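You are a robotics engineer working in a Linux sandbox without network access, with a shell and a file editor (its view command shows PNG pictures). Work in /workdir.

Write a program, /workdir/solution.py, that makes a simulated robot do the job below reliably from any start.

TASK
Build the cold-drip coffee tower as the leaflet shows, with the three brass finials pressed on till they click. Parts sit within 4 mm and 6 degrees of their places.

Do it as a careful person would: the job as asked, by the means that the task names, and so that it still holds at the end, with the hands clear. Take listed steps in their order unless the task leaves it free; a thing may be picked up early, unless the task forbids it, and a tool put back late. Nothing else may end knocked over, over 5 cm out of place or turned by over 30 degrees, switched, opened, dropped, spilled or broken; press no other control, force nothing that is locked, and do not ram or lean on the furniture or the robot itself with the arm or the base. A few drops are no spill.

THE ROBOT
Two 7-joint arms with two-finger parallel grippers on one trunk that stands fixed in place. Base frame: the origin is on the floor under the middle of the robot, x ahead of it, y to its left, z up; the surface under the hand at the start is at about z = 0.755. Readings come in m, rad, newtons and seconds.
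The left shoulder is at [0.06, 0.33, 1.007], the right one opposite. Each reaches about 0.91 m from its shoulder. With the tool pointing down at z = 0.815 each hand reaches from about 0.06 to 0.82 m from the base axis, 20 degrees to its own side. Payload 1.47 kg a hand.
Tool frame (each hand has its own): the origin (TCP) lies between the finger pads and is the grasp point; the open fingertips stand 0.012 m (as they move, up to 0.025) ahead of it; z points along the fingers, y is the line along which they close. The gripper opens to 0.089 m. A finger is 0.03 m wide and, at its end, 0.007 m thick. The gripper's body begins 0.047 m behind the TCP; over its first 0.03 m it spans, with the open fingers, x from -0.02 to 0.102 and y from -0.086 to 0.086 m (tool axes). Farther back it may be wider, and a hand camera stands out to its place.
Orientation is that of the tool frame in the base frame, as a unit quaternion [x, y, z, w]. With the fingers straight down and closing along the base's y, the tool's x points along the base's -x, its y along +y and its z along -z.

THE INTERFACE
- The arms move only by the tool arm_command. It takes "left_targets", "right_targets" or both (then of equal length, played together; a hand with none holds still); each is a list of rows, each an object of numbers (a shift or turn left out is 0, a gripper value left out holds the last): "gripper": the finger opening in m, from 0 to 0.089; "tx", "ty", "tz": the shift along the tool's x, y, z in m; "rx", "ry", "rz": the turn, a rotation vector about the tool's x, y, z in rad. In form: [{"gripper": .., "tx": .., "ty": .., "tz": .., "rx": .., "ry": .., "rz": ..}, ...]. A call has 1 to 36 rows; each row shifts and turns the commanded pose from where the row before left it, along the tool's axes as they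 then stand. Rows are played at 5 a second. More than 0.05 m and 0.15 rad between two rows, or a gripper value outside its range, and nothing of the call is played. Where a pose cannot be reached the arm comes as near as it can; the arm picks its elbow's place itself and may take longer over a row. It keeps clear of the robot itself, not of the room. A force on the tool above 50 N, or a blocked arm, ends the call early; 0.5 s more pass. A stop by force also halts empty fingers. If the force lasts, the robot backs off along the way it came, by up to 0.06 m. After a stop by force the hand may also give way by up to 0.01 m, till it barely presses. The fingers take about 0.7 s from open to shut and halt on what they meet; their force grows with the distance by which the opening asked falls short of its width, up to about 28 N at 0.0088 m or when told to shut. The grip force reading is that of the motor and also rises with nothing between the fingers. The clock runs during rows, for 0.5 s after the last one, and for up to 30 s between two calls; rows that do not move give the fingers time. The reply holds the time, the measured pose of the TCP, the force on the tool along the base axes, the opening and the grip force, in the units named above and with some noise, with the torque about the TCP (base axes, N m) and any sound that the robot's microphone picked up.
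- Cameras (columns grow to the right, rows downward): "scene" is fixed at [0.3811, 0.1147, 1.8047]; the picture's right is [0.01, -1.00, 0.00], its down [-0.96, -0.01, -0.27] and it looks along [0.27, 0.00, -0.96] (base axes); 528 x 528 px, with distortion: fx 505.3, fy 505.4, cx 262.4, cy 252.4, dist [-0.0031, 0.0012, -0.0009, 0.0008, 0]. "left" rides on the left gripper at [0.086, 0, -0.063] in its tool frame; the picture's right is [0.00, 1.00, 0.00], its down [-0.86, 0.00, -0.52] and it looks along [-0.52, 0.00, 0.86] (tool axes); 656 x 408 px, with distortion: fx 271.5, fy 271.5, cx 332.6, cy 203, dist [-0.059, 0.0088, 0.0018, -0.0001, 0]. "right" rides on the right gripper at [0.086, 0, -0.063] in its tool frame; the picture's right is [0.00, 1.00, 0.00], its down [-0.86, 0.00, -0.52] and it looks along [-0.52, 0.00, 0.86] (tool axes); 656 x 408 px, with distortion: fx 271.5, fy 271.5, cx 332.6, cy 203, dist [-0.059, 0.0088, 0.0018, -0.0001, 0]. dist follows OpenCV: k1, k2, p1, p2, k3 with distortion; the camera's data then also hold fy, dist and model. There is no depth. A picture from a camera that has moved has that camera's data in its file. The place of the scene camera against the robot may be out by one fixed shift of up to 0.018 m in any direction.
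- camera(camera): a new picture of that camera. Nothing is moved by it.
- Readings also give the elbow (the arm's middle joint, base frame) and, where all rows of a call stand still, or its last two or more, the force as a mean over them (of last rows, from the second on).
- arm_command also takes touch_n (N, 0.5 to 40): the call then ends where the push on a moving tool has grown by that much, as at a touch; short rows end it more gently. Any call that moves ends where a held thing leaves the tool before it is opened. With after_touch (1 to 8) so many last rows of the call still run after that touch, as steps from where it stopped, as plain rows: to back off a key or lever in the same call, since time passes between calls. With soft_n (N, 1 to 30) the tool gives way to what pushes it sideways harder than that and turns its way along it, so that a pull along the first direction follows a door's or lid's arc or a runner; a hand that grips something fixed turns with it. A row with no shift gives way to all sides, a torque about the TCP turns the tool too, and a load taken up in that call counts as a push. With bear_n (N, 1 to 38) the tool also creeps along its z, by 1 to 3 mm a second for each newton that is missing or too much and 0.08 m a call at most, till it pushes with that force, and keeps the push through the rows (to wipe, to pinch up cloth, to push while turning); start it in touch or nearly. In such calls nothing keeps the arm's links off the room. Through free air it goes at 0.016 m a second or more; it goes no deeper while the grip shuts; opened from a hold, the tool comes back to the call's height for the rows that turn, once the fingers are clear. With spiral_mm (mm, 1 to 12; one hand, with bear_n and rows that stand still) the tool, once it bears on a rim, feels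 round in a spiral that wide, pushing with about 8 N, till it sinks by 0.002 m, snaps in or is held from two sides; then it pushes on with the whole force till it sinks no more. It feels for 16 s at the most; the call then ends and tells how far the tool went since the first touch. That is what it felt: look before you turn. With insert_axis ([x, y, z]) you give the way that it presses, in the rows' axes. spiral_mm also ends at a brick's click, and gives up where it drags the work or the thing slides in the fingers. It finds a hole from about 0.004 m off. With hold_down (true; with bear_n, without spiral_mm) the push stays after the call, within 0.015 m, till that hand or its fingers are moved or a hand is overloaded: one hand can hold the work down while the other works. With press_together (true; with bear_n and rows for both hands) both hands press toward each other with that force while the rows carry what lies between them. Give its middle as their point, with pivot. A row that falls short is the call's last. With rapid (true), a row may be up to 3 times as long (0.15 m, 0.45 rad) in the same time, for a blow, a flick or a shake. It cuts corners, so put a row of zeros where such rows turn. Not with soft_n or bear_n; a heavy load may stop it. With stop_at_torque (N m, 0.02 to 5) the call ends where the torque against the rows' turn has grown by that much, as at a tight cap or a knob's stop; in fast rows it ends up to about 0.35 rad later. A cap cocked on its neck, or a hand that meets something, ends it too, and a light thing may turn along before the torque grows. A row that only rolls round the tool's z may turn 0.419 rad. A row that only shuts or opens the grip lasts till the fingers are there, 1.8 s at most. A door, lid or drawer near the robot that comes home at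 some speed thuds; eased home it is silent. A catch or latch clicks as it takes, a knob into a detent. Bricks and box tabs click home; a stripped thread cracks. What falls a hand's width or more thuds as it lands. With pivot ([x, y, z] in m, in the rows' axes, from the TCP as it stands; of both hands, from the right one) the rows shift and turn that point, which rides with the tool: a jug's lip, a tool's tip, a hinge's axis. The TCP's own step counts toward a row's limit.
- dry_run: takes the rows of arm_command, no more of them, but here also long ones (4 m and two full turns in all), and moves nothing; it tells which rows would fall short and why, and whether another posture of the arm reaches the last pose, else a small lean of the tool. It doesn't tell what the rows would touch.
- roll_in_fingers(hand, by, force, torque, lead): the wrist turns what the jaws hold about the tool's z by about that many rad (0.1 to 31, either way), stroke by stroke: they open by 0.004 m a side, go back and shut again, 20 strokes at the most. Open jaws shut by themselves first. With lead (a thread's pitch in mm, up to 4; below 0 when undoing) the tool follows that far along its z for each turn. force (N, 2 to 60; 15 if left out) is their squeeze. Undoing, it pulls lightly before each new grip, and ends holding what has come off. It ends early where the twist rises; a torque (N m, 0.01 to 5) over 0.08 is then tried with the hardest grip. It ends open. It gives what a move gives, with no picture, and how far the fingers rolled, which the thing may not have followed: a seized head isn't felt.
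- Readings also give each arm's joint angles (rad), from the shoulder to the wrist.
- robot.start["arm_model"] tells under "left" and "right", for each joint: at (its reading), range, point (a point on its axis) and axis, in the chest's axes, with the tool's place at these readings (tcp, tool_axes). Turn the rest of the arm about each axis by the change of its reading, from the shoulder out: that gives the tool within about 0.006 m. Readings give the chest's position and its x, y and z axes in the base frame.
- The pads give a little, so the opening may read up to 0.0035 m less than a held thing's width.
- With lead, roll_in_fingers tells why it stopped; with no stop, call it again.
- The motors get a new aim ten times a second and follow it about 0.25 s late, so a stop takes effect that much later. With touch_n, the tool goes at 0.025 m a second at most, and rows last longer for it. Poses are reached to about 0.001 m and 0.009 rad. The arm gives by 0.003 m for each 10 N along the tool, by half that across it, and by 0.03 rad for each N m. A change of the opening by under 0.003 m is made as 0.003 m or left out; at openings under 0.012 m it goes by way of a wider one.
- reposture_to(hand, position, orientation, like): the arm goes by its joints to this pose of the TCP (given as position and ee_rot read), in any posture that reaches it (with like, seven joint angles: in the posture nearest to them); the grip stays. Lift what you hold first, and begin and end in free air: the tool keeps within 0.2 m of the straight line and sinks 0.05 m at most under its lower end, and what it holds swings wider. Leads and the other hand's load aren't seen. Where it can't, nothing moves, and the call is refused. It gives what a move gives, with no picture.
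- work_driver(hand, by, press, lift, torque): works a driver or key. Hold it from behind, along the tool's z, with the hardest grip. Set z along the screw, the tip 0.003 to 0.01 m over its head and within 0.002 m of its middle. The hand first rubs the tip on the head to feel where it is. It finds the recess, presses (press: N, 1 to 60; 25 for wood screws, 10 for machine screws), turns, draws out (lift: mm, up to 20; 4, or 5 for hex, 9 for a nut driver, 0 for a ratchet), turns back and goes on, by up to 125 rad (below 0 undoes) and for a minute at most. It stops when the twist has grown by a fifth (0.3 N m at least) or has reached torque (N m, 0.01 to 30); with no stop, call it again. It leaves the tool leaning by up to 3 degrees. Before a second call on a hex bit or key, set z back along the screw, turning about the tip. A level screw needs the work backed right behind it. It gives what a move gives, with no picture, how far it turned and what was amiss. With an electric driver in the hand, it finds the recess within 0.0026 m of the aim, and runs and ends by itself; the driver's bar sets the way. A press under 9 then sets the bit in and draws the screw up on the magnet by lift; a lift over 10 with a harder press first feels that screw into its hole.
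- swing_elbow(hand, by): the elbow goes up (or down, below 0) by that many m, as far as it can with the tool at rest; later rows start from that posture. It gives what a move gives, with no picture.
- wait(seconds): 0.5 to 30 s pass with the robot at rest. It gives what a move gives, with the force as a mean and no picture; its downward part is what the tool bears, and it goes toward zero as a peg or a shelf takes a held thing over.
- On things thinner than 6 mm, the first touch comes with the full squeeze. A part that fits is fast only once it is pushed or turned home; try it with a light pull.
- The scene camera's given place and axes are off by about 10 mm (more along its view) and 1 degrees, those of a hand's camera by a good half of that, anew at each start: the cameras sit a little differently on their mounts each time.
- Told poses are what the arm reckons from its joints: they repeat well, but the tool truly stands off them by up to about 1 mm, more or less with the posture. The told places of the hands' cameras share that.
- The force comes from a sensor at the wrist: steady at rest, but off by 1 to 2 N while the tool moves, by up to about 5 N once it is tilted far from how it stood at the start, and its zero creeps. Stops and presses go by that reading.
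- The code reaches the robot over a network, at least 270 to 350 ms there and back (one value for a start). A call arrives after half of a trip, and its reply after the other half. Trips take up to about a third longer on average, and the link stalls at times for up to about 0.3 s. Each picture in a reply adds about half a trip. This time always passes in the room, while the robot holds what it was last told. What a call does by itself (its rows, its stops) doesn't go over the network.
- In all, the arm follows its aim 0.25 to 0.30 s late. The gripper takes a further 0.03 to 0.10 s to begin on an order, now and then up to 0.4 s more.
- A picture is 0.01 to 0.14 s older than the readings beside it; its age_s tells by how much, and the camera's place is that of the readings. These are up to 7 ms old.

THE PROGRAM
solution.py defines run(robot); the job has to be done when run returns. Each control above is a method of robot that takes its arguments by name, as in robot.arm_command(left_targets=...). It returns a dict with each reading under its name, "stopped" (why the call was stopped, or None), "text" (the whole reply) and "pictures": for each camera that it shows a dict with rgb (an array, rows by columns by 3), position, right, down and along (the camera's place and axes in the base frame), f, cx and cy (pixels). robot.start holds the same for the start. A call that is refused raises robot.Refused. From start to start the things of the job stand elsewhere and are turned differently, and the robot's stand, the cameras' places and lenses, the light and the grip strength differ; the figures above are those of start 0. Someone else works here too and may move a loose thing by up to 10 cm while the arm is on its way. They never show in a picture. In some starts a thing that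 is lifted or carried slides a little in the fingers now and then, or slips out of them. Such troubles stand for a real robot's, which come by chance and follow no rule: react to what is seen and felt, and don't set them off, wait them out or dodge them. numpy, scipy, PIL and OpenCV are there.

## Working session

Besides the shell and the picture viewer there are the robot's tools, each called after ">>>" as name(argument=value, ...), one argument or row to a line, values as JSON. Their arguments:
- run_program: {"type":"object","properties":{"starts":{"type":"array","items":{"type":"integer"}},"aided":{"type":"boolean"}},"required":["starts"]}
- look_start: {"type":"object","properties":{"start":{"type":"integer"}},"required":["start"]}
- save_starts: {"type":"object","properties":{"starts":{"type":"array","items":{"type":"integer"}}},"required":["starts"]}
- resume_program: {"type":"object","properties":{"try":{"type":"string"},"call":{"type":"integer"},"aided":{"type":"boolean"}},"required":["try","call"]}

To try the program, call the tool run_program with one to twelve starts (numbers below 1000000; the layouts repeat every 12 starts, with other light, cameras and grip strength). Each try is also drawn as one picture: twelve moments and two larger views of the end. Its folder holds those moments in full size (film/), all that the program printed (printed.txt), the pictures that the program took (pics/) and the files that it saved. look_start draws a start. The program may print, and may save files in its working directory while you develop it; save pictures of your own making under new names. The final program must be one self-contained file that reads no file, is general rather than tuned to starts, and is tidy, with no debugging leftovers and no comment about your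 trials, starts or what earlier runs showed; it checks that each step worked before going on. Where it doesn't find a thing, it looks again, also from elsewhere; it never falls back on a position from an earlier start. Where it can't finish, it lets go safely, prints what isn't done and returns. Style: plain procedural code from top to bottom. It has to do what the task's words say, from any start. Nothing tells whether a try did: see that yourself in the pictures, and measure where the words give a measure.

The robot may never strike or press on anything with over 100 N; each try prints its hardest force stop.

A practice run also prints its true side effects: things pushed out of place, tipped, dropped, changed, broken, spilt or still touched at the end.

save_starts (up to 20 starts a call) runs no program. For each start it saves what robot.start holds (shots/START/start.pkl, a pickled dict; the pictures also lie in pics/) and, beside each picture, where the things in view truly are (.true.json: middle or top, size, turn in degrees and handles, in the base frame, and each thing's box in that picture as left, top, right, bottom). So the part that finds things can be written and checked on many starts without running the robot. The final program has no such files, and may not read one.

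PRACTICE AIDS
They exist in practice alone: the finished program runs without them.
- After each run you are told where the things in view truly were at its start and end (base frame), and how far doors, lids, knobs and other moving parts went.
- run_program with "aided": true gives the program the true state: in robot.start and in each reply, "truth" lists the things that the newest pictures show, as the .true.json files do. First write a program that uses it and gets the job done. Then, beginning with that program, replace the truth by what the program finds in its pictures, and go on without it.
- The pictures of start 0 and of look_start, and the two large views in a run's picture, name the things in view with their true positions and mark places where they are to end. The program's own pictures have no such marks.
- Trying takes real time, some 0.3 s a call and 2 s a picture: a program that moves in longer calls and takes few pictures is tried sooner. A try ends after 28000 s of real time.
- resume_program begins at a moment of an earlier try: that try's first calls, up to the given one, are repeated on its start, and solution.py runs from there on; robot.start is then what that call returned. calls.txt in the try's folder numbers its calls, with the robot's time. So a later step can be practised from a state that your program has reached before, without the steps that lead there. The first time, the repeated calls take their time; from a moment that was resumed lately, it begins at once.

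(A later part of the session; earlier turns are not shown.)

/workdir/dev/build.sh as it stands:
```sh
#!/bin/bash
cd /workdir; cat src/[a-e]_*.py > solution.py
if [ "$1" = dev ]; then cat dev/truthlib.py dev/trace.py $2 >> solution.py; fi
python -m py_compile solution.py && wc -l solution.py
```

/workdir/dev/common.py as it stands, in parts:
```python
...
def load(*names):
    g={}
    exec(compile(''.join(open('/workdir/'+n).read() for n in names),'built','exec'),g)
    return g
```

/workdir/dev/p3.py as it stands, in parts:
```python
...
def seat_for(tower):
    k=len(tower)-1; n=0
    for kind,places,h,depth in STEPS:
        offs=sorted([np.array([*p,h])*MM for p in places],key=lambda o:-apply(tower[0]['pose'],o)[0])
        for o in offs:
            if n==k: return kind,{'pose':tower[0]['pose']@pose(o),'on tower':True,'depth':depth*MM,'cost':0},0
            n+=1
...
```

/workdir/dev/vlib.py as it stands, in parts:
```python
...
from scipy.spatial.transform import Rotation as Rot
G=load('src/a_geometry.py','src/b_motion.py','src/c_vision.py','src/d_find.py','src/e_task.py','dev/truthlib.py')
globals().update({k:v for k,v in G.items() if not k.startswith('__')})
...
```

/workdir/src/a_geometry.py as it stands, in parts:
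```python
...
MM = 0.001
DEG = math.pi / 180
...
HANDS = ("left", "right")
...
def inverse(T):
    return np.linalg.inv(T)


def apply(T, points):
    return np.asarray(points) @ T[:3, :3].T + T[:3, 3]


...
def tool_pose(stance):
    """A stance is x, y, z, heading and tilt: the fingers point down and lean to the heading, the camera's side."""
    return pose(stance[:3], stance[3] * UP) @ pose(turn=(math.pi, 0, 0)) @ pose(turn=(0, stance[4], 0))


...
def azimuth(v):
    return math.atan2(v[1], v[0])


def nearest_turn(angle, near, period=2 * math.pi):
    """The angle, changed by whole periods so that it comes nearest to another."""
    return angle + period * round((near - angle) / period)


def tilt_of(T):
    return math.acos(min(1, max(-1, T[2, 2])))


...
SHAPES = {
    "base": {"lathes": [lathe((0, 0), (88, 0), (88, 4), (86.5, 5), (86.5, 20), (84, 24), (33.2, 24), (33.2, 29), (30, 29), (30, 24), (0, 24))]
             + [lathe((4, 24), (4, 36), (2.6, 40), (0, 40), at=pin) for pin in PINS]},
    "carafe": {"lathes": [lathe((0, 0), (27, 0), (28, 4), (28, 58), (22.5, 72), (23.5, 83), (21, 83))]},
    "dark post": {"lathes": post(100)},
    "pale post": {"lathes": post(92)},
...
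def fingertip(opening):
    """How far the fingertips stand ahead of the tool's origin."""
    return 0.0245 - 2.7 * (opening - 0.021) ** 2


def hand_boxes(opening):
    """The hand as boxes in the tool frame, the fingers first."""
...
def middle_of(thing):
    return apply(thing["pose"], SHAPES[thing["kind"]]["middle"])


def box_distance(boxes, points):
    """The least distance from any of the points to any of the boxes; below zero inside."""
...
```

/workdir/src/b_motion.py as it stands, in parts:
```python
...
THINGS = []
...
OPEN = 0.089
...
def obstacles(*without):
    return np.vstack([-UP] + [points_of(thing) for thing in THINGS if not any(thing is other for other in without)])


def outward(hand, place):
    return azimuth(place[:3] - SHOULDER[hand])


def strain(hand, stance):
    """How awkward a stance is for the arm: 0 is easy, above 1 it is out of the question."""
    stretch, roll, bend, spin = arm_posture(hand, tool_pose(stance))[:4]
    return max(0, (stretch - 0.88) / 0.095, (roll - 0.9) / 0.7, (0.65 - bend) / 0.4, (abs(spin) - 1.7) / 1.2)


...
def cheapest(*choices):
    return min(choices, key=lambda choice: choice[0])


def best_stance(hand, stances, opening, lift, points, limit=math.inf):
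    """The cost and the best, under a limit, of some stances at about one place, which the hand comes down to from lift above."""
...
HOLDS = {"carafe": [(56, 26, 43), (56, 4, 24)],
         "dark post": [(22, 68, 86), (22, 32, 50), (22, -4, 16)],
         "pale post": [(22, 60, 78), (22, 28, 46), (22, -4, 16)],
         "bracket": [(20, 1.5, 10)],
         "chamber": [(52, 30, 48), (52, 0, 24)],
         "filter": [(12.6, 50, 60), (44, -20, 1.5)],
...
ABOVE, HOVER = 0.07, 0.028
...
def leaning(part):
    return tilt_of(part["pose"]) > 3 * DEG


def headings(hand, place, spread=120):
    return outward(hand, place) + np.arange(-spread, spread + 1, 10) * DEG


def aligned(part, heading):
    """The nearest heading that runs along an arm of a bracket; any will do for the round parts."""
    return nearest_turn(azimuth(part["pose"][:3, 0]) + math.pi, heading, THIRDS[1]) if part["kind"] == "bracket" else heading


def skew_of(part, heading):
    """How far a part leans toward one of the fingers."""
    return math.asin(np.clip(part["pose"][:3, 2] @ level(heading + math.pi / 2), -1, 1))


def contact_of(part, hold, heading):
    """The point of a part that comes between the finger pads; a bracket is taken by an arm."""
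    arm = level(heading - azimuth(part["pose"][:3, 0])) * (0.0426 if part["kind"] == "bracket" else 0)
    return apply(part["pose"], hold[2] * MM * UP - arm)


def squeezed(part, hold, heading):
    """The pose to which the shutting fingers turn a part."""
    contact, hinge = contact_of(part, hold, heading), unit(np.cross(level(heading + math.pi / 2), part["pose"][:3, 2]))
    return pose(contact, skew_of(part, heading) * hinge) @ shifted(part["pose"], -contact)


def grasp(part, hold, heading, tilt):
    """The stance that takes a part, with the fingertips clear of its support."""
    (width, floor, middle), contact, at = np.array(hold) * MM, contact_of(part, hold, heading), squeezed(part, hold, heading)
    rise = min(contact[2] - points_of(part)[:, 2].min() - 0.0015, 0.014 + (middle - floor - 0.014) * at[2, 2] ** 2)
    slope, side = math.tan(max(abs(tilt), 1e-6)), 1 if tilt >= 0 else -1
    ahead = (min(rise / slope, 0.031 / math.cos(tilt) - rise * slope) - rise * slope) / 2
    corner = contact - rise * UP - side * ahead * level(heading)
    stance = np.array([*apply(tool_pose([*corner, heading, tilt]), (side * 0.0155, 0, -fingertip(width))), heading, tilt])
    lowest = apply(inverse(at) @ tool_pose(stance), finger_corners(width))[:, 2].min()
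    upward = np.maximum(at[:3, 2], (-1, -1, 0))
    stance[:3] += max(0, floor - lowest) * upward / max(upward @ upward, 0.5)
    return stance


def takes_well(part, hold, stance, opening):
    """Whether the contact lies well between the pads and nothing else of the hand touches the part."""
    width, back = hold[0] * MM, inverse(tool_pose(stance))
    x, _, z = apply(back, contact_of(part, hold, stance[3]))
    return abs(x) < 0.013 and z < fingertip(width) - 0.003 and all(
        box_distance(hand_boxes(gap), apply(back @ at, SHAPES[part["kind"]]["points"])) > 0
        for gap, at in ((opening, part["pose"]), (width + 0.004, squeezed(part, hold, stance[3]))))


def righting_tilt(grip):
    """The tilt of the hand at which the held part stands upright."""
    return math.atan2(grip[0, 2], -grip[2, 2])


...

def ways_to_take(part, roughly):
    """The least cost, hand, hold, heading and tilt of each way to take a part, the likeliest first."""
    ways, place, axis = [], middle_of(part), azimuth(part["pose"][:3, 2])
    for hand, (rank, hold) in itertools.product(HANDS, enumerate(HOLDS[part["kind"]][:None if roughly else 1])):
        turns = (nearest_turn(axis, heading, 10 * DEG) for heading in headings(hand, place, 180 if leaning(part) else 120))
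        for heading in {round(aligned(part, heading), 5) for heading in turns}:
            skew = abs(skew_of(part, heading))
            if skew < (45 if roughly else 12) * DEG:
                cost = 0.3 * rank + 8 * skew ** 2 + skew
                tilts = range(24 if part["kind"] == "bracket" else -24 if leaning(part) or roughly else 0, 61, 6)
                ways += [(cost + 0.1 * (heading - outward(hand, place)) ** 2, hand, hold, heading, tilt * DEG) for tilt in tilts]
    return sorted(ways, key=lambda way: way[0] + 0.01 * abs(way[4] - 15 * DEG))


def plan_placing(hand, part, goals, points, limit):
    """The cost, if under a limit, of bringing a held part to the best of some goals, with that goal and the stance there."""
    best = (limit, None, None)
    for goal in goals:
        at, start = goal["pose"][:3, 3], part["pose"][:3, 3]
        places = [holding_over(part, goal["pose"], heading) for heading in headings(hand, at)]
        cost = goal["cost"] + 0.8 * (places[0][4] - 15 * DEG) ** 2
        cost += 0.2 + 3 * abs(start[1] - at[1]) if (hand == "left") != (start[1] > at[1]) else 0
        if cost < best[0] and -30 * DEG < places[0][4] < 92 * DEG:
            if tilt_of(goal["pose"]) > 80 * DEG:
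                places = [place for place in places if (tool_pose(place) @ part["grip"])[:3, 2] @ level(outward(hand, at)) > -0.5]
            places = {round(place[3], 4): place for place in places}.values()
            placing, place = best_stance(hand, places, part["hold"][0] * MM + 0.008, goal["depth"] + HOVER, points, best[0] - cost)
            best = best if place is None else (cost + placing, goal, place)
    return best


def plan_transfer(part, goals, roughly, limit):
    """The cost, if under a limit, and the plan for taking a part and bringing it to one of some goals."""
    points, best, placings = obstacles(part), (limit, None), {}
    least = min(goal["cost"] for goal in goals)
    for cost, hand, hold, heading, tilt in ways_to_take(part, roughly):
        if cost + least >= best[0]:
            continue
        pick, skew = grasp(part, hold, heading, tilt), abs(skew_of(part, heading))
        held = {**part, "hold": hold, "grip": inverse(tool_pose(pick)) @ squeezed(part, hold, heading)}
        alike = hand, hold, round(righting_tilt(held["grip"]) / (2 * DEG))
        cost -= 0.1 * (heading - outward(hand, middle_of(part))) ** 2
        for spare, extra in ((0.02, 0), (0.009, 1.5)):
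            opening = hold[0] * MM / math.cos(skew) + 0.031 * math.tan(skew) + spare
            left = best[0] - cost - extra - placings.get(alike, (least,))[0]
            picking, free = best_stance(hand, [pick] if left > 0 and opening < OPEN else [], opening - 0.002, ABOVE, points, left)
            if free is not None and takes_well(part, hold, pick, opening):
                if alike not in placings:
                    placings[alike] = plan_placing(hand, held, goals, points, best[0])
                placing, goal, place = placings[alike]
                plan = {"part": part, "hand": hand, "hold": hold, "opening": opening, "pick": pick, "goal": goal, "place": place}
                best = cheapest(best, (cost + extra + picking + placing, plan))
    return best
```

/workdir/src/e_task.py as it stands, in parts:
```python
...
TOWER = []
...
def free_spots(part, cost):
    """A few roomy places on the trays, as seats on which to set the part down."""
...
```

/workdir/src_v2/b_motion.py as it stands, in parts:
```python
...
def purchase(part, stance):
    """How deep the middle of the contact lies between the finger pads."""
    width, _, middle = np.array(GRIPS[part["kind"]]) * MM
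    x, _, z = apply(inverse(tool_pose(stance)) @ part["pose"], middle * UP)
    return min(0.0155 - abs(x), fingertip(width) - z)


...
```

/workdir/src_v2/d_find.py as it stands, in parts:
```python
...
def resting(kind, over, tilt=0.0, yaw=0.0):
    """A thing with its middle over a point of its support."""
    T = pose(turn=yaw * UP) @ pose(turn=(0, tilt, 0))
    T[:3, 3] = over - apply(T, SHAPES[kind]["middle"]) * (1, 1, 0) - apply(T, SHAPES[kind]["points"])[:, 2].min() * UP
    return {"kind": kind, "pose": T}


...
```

```bash
cd /workdir/dev; export OMP_NUM_THREADS=1; cat > p4.py <<'EOF'
from vlib import *
def show(kind,tilt,hold,head):
    part=resting(kind,np.array([.6,0,.76]),tilt*DEG,0); out=[]
    for t in range(-24,61,6):
        st=grasp(part,hold,head*DEG,t*DEG); back=inverse(tool_pose(st)); x,_,z=apply(back,contact_of(part,hold,st[3])); w=hold[0]*MM
        d=box_distance(hand_boxes(w+.004),apply(back@part['pose'],SHAPES[kind]['points']))
        out.append('%s%d(%.0f,%.0f,%.0f)'%('' if takes_well(part,hold,st,w+.009) else 'X',t,x*1000,(fingertip(w)-z)*1000,d*1000))
    print(kind,tilt,hold,head,' '.join(out))
for kind in HOLDS:
    show(kind,0,HOLDS[kind][0],180)
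for tilt in (42,65,114):
    for head in (0,180): show('nozzle',tilt,HOLDS['nozzle'][0],head)
for head in (0,180): show('finial',90,HOLDS['finial'][0],head)
for head in (0,180): show('lid',148,HOLDS['lid'][1],head)
for head in (0,): show('chamber',180,HOLDS['chamber'][1],head); show('nozzle',180,HOLDS['nozzle'][1],head); show('reservoir',180,HOLDS['reservoir'][1],head); show('filter',104,HOLDS['filter'][1],head)
EOF
python p4.py; cat > p5.py <<'EOF'
from p3 import *
for f in sys.argv[1:]:
    T,flags=pickle.load(open(f,'rb')); THINGS[:]=T; TOWER[:]=[t for t,fl in zip(T,flags) if fl]; TOWER.sort(key=lambda t:t['kind']!='base')
    part=T[-1]; kind,seat,depth=seat_for(TOWER)
    for goals,rough in (([seat],False),(free_spots(part,0),True)):
        c,p=plan_transfer(part,goals,rough,25)
        if p:
            pts=obstacles(part); h=p['hand']
            print(f[8:-4],kind,'%.1f'%c,h,p['hold'],np.round(p['opening']*1000),'skew %.0f'%(skew_of(part,p['pick'][3])/DEG),np.round(p['pick'][3:]/DEG),'strain %.2f pick %.1f'%(strain(h,p['pick']),best_stance(h,[p['pick']],p['opening']-.002,ABOVE,pts)[0]),np.round(p['place'][3:]/DEG),'strain %.2f place %.1f'%(strain(h,p['place']),best_stance(h,[p['place']],p['hold'][0]*MM+.008,.04,pts)[0]),'lean %.0f'%(tilt_of(p['goal']['pose'])/DEG),flush=True)
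        else: print(f[8:-4],'none')
EOF
(python p5.py /tmp/ev_100_550.pkl /tmp/ev_105_186.pkl /tmp/ev_102_806.pkl /tmp/ev_105_385.pkl > /tmp/a.txt &  python p5.py /tmp/ev_100_677.pkl /tmp/ev_105_857.pkl /tmp/ev_101_468.pkl; wait; cat /tmp/a.txt)
```

```text
carafe 0 (56, 26, 43) 180 -24(-0,12,2) -18(0,13,2) -12(0,14,2) -6(0,15,2) 0(-0,17,2) 6(0,15,2) 12(0,14,2) 18(0,13,2) 24(0,12,2) 30(-0,11,2) 36(-1,11,2) 42(-3,11,2) 48(-4,13,2) 54(-5,14,2) 60(-6,17,2)
dark post 0 (22, 68, 86) 180 -24(0,13,2) -18(0,14,2) -12(-0,15,2) -6(0,16,2) 0(-0,18,2) 6(0,16,2) 12(0,15,2) 18(0,14,2) 24(-0,13,2) 30(-0,12,2) 36(-0,11,2) 42(-2,12,2) 48(-3,13,2) 54(-4,15,2) 60(-5,18,2)
pale post 0 (22, 60, 78) 180 -24(0,13,2) -18(0,14,2) -12(0,15,2) -6(0,16,2) 0(-0,18,2) 6(0,16,2) 12(-0,15,2) 18(0,14,2) 24(0,13,2) 30(-0,12,2) 36(-0,11,2) 42(-2,12,2) 48(-3,13,2) 54(-4,15,2) 60(-5,18,2)
bracket 0 (20, 1.5, 10) 180 -24(5,5,2) -18(2,4,1) -12(-0,5,1) -6(-0,7,1) 0(-0,9,1) 6(0,7,1) 12(-0,5,1) 18(-2,4,1) 24(-5,5,2) 30(-7,5,2) 36(-8,5,2) 42(-9,6,2) 48(-10,6,2) 54(-10,7,2) 60(-11,9,2)
chamber 0 (52, 30, 48) 180 -24(0,13,2) -18(0,14,2) -12(0,15,2) -6(-0,16,2) 0(-0,18,2) 6(0,16,2) 12(0,15,2) 18(0,14,2) 24(-0,13,2) 30(-0,12,2) 36(-0,11,2) 42(-2,12,2) 48(-3,13,2) 54(-4,15,2) 60(-5,18,2)
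filter 0 (12.6, 50, 60) 180 -24(3,5,2) -18(0,5,2) -12(0,7,2) -6(0,8,2) 0(-0,10,2) 6(0,8,2) 12(0,7,2) 18(0,5,2) 24(-3,5,2) 30(-6,6,2) 36(-7,6,2) 42(-8,7,2) 48(-9,7,2) 54(-9,9,2) 60(-10,10,2)
finial 0 (19, 3, 11) 180 -24(6,4,2) -18(3,4,2) -12(0,5,2) -6(0,6,2) 0(-0,8,2) 6(-0,6,2) 12(0,5,2) 18(-3,4,2) 24(-6,4,2) 30(-8,5,2) 36(-9,5,2) 42(-10,5,2) 48(-10,6,2) 54(-11,7,2) 60(-11,8,2)
nozzle 0 (26.4, 27, 35) 180 -24(6,4,2) -18(3,4,2) -12(0,5,2) -6(0,6,2) 0(-0,8,2) 6(0,6,2) 12(0,5,2) 18(-3,4,2) 24(-6,4,2) 30(-8,5,2) 36(-9,5,2) 42(-10,5,2) 48(-10,6,2) 54(-11,7,2) 60(-11,8,2)
reservoir 0 (56, 38, 56) 180 -24(-0,13,2) -18(0,14,2) -12(-0,15,2) -6(-0,16,2) 0(-0,18,2) 6(0,16,2) 12(0,15,2) 18(0,14,2) 24(0,13,2) 30(-0,12,2) 36(-0,11,2) 42(-2,12,2) 48(-3,13,2) 54(-4,15,2) 60(-5,18,2)
lid 0 (16, 14, 21) 180 -24(7,4,2) -18(4,4,2) -12(0,4,2) -6(0,5,2) 0(-0,7,2) 6(0,5,2) 12(-0,4,2) 18(-4,4,2) 24(-7,4,2) 30(-9,4,2) 36(-10,4,2) 42(-10,5,2) 48(-11,5,2) 54(-11,6,2) 60(-11,7,2)
nozzle 42 (26.4, 27, 35) 0 X-24(1,3,2) X-18(-2,3,2) X-12(-3,2,2) X-6(-5,2,2) 0(-7,3,2) X6(-7,3,2) X12(-7,2,2) X18(-7,2,2) 24(-8,3,2) 30(-9,5,2) 36(-9,6,2) 42(-8,7,2) 48(-8,8,2) 54(-10,9,2) 60(-11,11,2)
nozzle 42 (26.4, 27, 35) 180 -24(8,3,2) X-18(7,2,2) X-12(7,2,2) X-6(7,3,2) 0(7,3,2) X6(5,2,2) X12(3,2,2) X18(2,3,2) X24(-1,3,2) 30(-4,4,2) 36(-6,6,2) 42(-8,7,2) 48(-8,7,2) 54(-9,7,2) 60(-11,7,2)
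nozzle 65 (26.4, 27, 35) 0 X-24(-5,1,2) X-18(-7,2,2) -12(-8,4,2) -6(-10,6,2) 0(-10,8,2) 6(-10,8,2) 12(-9,8,2) 18(-8,8,2) 24(-8,7,2) 30(-9,8,2) 36(-11,9,2) 42(-13,11,2) X48(-14,13,2) X54(-15,15,1) X60(-15,17,-0)
nozzle 65 (26.4, 27, 35) 180 -24(8,7,2) -18(8,8,2) -12(9,8,2) -6(10,8,2) 0(10,8,2) 6(10,6,2) 12(8,4,2) X18(7,2,2) X24(5,1,2) X30(2,1,2) X36(-0,0,2) X42(-3,1,2) X48(-5,2,2) 54(-6,4,2) 60(-7,6,2)
nozzle 114 (26.4, 27, 35) 0 -24(-8,4,2) -18(-10,5,2) -12(-12,7,2) X-6(-14,10,2) X0(-14,13,2) X6(-16,13,2) X12(-17,14,2) X18(-19,15,1) X24(-19,16,0) X30(-19,17,-0) X36(-19,19,-0) X42(-18,20,-3) X48(-17,21,-3) X54(-15,22,-3) X60(-13,22,-3)
nozzle 114 (26.4, 27, 35) 180 X-24(19,16,0) X-18(19,15,1) X-12(17,14,2) X-6(16,13,2) X0(14,13,2) X6(14,10,2) 12(12,7,2) 18(10,5,2) 24(8,4,2) X30(8,2,2) X36(7,-0,2) X42(6,-2,2) X48(5,-4,2) X54(4,-4,2) X60(2,-5,2)
finial 90 (19, 3, 11) 0 X-24(-6,-1,2) X-18(-7,1,2) -12(-8,3,2) -6(-8,6,2) 0(-7,8,2) 6(-10,8,2) 12(-12,8,2) X18(-14,8,2) X24(-16,9,2) X30(-17,11,2) X36(-18,12,2) X42(-19,14,2) X48(-19,16,2) X54(-18,18,2) X60(-17,20,2)
finial 90 (19, 3, 11) 180 X-24(16,9,2) X-18(14,8,2) -12(12,8,2) -6(10,8,2) 0(7,8,2) 6(8,6,2) 12(8,3,2) X18(7,1,2) X24(6,-1,2) X30(5,-2,2) X36(3,-3,2) X42(1,-4,2) X48(-1,-4,2) X54(-3,-3,2) X60(-5,-2,2)
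lid 148 (57, -20, 9) 0 -24(0,12,2) -18(0,13,2) -12(0,14,2) -6(0,15,2) 0(-0,17,2) 6(-0,15,2) 12(0,14,2) 18(0,13,2) 24(0,12,2) 30(0,11,2) 36(-1,10,2) 42(-3,11,2) 48(-4,13,2) 54(-5,14,2) 60(-6,17,2)
lid 148 (57, -20, 9) 180 -24(-0,12,2) -18(-0,13,2) -12(0,14,2) -6(0,15,2) 0(-0,17,2) 6(-0,15,2) 12(0,14,2) 18(-0,13,2) 24(-0,12,2) 30(-0,11,2) 36(-1,10,2) 42(-3,11,2) 48(-4,13,2) 54(-5,14,2) 60(-6,17,2)
chamber 180 (52, 0, 24) 0 -24(0,19,2) -18(-0,20,2) -12(0,21,2) -6(0,23,2) 0(-0,24,2) 6(0,23,2) 12(-0,21,2) 18(-0,20,2) 24(0,19,2) 30(0,19,2) 36(0,18,2) 42(0,18,2) 48(-0,19,2) 54(-1,20,2) 60(-2,24,2)
nozzle 180 (41.4, -10, 23.5) 0 -24(0,11,2) -18(-0,12,2) -12(-0,13,2) -6(-0,14,2) 0(-0,16,2) 6(0,14,2) 12(0,13,2) 18(-0,12,2) 24(0,11,2) 30(0,10,2) 36(-2,10,2) 42(-4,11,2) 48(-5,12,2) 54(-6,14,2) 60(-6,16,2)
reservoir 180 (56, 0, 34) 0 -24(-0,30,2) -18(-0,31,2) -12(0,31,2) -6(0,33,1) 0(-0,34,0) 6(0,33,1) 12(0,31,2) 18(0,31,2) 24(0,30,2) 30(0,30,2) 36(0,31,2) 42(0,32,2) 48(0,34,2) 54(0,37,2) X60(-0,41,-3)
filter 104 (44, -20, 1.5) 0 -24(-0,9,2) -18(0,10,2) -12(-0,11,2) -6(0,13,2) 0(-0,14,2) 6(-0,13,2) 12(-1,12,2) 18(-2,11,2) 24(-3,10,2) 30(-5,10,2) 36(-5,10,2) 42(-6,11,2) 48(-6,11,2) 54(-7,12,2) 60(-7,14,2)
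100_677 none
100_677 finial 5.4 right (19, 3, 11) 39.0 skew 0 [-111.  -12.] strain 0.40 pick 1.6 [-40. -12.] strain 0.00 place 0.1 lean 90
105_857 none
105_857 pale post 7.8 left (22, 60, 78) 62.0 skew -28 [-107.   48.] strain 0.63 pick 2.2 [-60.  26.] strain 0.32 place 0.2 lean 90
101_468 filter 2.0 right (12.6, 50, 60) 35.0 skew 4 [80. 24.] strain 0.11 pick 0.4 [69. 45.] strain 0.20 place 1.3 lean 0
101_468 filter 0.6 right (12.6, 50, 60) 35.0 skew 4 [80. 24.] strain 0.11 pick 0.4 [80. 30.] strain 0.17 place 0.1 lean 15
100_550 finial 11.2 right (19, 3, 11) 34.0 skew 10 [-146.  -12.] strain 0.80 pick 7.6 [111.  73.] strain 0.43 place 0.9 lean 0
100_550 finial 4.5 right (19, -20, 8) 60.0 skew 30 [74. 42.] strain 0.26 pick 0.8 [-22. -28.] strain 0.00 place 0.2 lean 15
105_186 dark post 7.0 left (22, 68, 86) 37.0 skew 10 [-74. -24.] strain 0.52 pick 4.2 [-91.  62.] strain 0.42 place 0.3 lean 0
105_186 dark post 4.2 left (22, 68, 86) 55.0 skew 20 [-84. -24.] strain 0.24 pick 2.0 [-109.   62.] strain 0.42 place 0.3 lean 0
102_806 nozzle 7.0 right (26.4, 27, 35) 52.0 skew -9 [-142.  -24.] strain 0.71 pick 1.0 [106.  90.] strain 0.95 place 4.2 lean 0
102_806 nozzle 1.4 right (26.4, 27, 35) 52.0 skew 9 [38. 24.] strain 0.71 pick 0.6 [ -8. -24.] strain 0.04 place 0.0 lean 66
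105_385 dark post 3.2 left (22, 68, 86) 42.0 skew -0 [-65. -18.] strain 0.42 pick 1.6 [-90.  80.] strain 0.70 place 0.6 lean 0
105_385 dark post 3.3 left (22, 68, 86) 42.0 skew -0 [-65. -18.] strain 0.42 pick 1.6 [31. 80.] strain 0.73 place 0.7 lean 0
```

```bash
cd /workdir; python - <<'EOF'
p='src/b_motion.py'; s=open(p).read()
def rep(a,b):
    global s
    assert s.count(a)==1,a
    s=s.replace(a,b)
rep('''    upward = np.maximum(at[:3, 2], (-1, -1, 0))
    stance[:3] += max(0, floor - lowest) * upward / max(upward @ upward, 0.5)
''','''    upward = np.r_[at[:2, 2], max(at[2, 2], 0) ** 4]
    stance[:3] += max(0, floor - lowest) * upward / max(upward @ at[:3, 2], 0.5)
''')
a=s.index('def takes_well'); b=s.index('def righting_tilt')
s=s[:a]+'''def purchase(part, hold, stance):
    """How deep the middle of the contact lies between the finger pads."""
    x, _, z = apply(inverse(tool_pose(stance)), contact_of(part, hold, stance[3]))
    return min(0.0155 - abs(x), fingertip(hold[0] * MM) - z)


def fits_hand(part, hold, stance, opening):
    """Whether nothing of the hand but its pads touches the part, open or shut."""
    back = inverse(tool_pose(stance))
    return all(box_distance(hand_boxes(gap), apply(back @ at, SHAPES[part["kind"]]["points"])) > 0
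               for gap, at in ((opening, part["pose"]), (hold[0] * MM + 0.004, squeezed(part, hold, stance[3]))))


'''+s[b:]
a=s.index('def ways_to_take'); b=s.index('def plan_placing')
s=s[:a]+'''def ways_to_take(part, roughly):
    """The cost, hand, hold and stance of each way to take a part, the likeliest first."""
    ways, place, axis = [], middle_of(part), azimuth(part["pose"][:3, 2])
    tilts = np.arange(24 if part["kind"] == "bracket" else -24 if leaning(part) or roughly else 0, 61, 6) * DEG
    for hand, (rank, hold) in itertools.product(HANDS, enumerate(HOLDS[part["kind"]][:None if roughly else 1])):
        turns = (nearest_turn(axis, heading, 10 * DEG) for heading in headings(hand, place, 180 if leaning(part) else 120))
        for heading in {round(aligned(part, heading), 5) for heading in turns}:
            skew = abs(skew_of(part, heading))
            for pick in (grasp(part, hold, heading, tilt) for tilt in tilts if skew < (45 if roughly else 12) * DEG):
                cost = 0.3 * rank + 4 * skew + 8 * skew ** 2 + 1000 * max(0, 0.0037 - purchase(part, hold, pick))
                ways.append((cost, hand, hold, pick))
    return sorted(ways, key=lambda way: way[0] + 0.1 * abs(way[3][3] - outward(way[1], place)) + 0.1 * abs(way[3][4] - 15 * DEG))


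'''+s[b:]
a=s.index('    for cost, hand, hold, heading, tilt in ways_to_take')
s=s[:a]+'''    for cost, hand, hold, pick in ways_to_take(part, roughly):
        held = {**part, "hold": hold, "grip": inverse(tool_pose(pick)) @ squeezed(part, hold, pick[3])}
        alike, skew = (hand, hold, round(righting_tilt(held["grip"]) / (2 * DEG))), abs(skew_of(part, pick[3]))
        for spare, extra in ((0.02, 0), (0.009, 1.5)):
            opening = hold[0] * MM / math.cos(skew) + 0.031 * math.tan(skew) + spare
            left = best[0] - cost - extra - placings.get(alike, (least,))[0]
            picking, free = best_stance(hand, [pick] if left > 0 and opening < OPEN else [], opening - 0.002, ABOVE, points, left)
            if free is not None and fits_hand(part, hold, pick, opening):
                if alike not in placings:
                    placings[alike] = plan_placing(hand, held, goals, points, best[0])
                placing, goal, place = placings[alike]
                plan = {"part": part, "hand": hand, "hold": hold, "opening": opening, "pick": pick, "goal": goal, "place": place}
                best = cheapest(best, (cost + extra + picking + placing, plan))
    return best
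'''
open(p,'w').write(s)
EOF
sed -i "s/takes_well/fits_hand/" dev/p4.py; dev/build.sh dev; cd dev; export OMP_NUM_THREADS=1; (timeout 500 python mock2.py 10 > /tmp/m3b.txt 2>&1; python p4.py | grep "nozzle [146]" >> /tmp/m3b.txt ) & timeout 560 python p3.py /tmp/ev_*.pkl; wait; cat /tmp/m3b.txt
```

```text
1585 solution.py
100_550 finial at [  70. -228.   12.] tilt 85 az -136 -> right (19, -20, 8) skew 30 60.0 [74. 42.] [-22. -28.] spot 15 14 s
100_677 finial at [ -41. -111.   10.] tilt 90 az 69 -> right (19, 3, 11) skew 0 39.0 [-111.  -12.] [-40. -12.] spot 90 44 s
101_242 dark post at [-189.   30.   12.] tilt 89 az -156 -> left (22, 68, 86) skew -0 42.0 [-156.  -24.] [41. 65.] seat 1 s
101_328 bracket at [-58. 264.  10.] tilt 0 az 0 -> left (20, 1.5, 10) skew 0 40.0 [-124.   24.] [-65.  24.] seat 0 s
101_468 filter at [ -68. -101.   40.] tilt 21 az 90 -> right (12.6, 50, 60) skew 4 35.0 [80. 24.] [69. 45.] seat 11 s
101_469 filter at [ -68. -101.   40.] tilt 21 az 90 -> right (12.6, 50, 60) skew 4 35.0 [80. 24.] [69. 45.] seat 11 s
102_1075 lid at [ -74. -273.   33.] tilt 76 az 78 -> right (16, 14, 21) skew -0 36.0 [ 78. -24.] [66. 52.] seat 0 s
102_806 nozzle at [-153. -492.   21.] tilt 114 az -152 -> right (41.4, -10, 23.5) skew -0 61.0 [28. 30.] [ 22. -18.] spot 66 2 s
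104_325 chamber at [  53. -110.   34.] tilt 51 az 73 -> right (52, 30, 48) skew 0 72.0 [73. 24.] [-41.  75.] seat 2 s
105_1198 pale post at [87. 45. 29.] tilt 70 az -137 -> left (22, 60, 78) skew 9 47.0 [ 53. -18.] [-59.   2.] spot 90 63 s
105_186 dark post at [ 57. 174.  19.] tilt 86 az -64 -> left (22, 68, 86) skew 10 37.0 [-74. -24.] [-91.  62.] seat 19 s
105_385 dark post at [ 45. 134.  16.] tilt 98 az -65 -> left (22, 68, 86) skew -0 42.0 [-65. -18.] [-90.  80.] seat 2 s
105_707 filter at [ -91. -199.   19.] tilt 104 az -109 -> left (12.6, 50, 60) skew -0 33.0 [-109.    0.] [26. 89.] spot 15 33 s
105_857 pale post at [86. 45. 28.] tilt 71 az -137 -> left (22, 60, 78) skew -19 54.0 [-117.   42.] [-40.  22.] spot 90 60 s
nozzle 42 (26.4, 27, 35) 0 -24(0,3,2) -18(-3,3,2) -12(-6,4,2) -6(-8,4,2) 0(-10,6,2) 6(-10,6,2) 12(-10,5,2) 18(-9,5,2) 24(-9,6,2) 30(-9,7,2) 36(-9,7,2) 42(-8,7,2) 48(-8,8,2) 54(-10,9,2) 60(-11,12,2)
nozzle 42 (26.4, 27, 35) 180 -24(9,6,2) -18(9,5,2) -12(10,5,2) -6(10,6,2) 0(10,6,2) 6(8,4,2) 12(6,4,2) 18(3,3,2) 24(-0,3,2) 30(-3,4,2) 36(-6,6,2) 42(-8,7,2) 48(-8,7,2) 54(-8,7,2) 60(-9,6,2)
nozzle 65 (26.4, 27, 35) 0 -24(-7,4,2) -18(-9,5,2) -12(-11,7,2) -6(-12,10,2) 0(-12,12,2) 6(-11,12,2) 12(-10,12,2) 18(-9,11,2) 24(-8,10,2) 30(-9,11,2) 36(-11,12,2) 42(-12,14,2) 48(-13,16,1) X54(-13,18,-0) X60(-13,20,-1)
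nozzle 65 (26.4, 27, 35) 180 -24(8,10,2) -18(9,11,2) -12(10,12,2) -6(11,12,2) 0(12,12,2) 6(12,10,2) 12(11,7,2) 18(9,5,2) 24(7,4,2) 30(5,3,2) 36(3,2,2) 42(1,2,2) 48(-1,3,2) 54(-3,5,2) 60(-5,6,2)
nozzle 114 (26.4, 27, 35) 0 -24(-8,4,2) -18(-10,5,2) -12(-12,7,2) -6(-14,10,2) 0(-14,13,2) 6(-16,13,2) 12(-17,14,2) 18(-19,15,1) 24(-19,16,0) X30(-19,17,-0) X36(-19,19,-0) X42(-18,20,-3) X48(-17,21,-3) X54(-15,22,-3) X60(-13,22,-3)
nozzle 114 (26.4, 27, 35) 180 -24(19,16,0) -18(19,15,1) -12(17,14,2) -6(16,13,2) 0(14,13,2) 6(14,10,2) 12(12,7,2) 18(10,5,2) 24(8,4,2) 30(8,2,2) 36(7,-0,2) 42(6,-2,2) 48(5,-4,2) 54(4,-4,2) 60(2,-5,2)
nozzle 180 (41.4, -10, 23.5) 0 -24(0,11,2) -18(-0,12,2) -12(-0,13,2) -6(-0,14,2) 0(-0,16,2) 6(0,14,2) 12(0,13,2) 18(-0,12,2) 24(0,11,2) 30(0,10,2) 36(-2,10,2) 42(-4,11,2) 48(-5,12,2) 54(-6,14,2) 60(-6,16,2)
```

```bash
cd /workdir; sed -i 's/cost = 0.3 \* rank + 4/cost = rank + 4/' src/b_motion.py; dev/build.sh dev
```

```text
1585 solution.py
```

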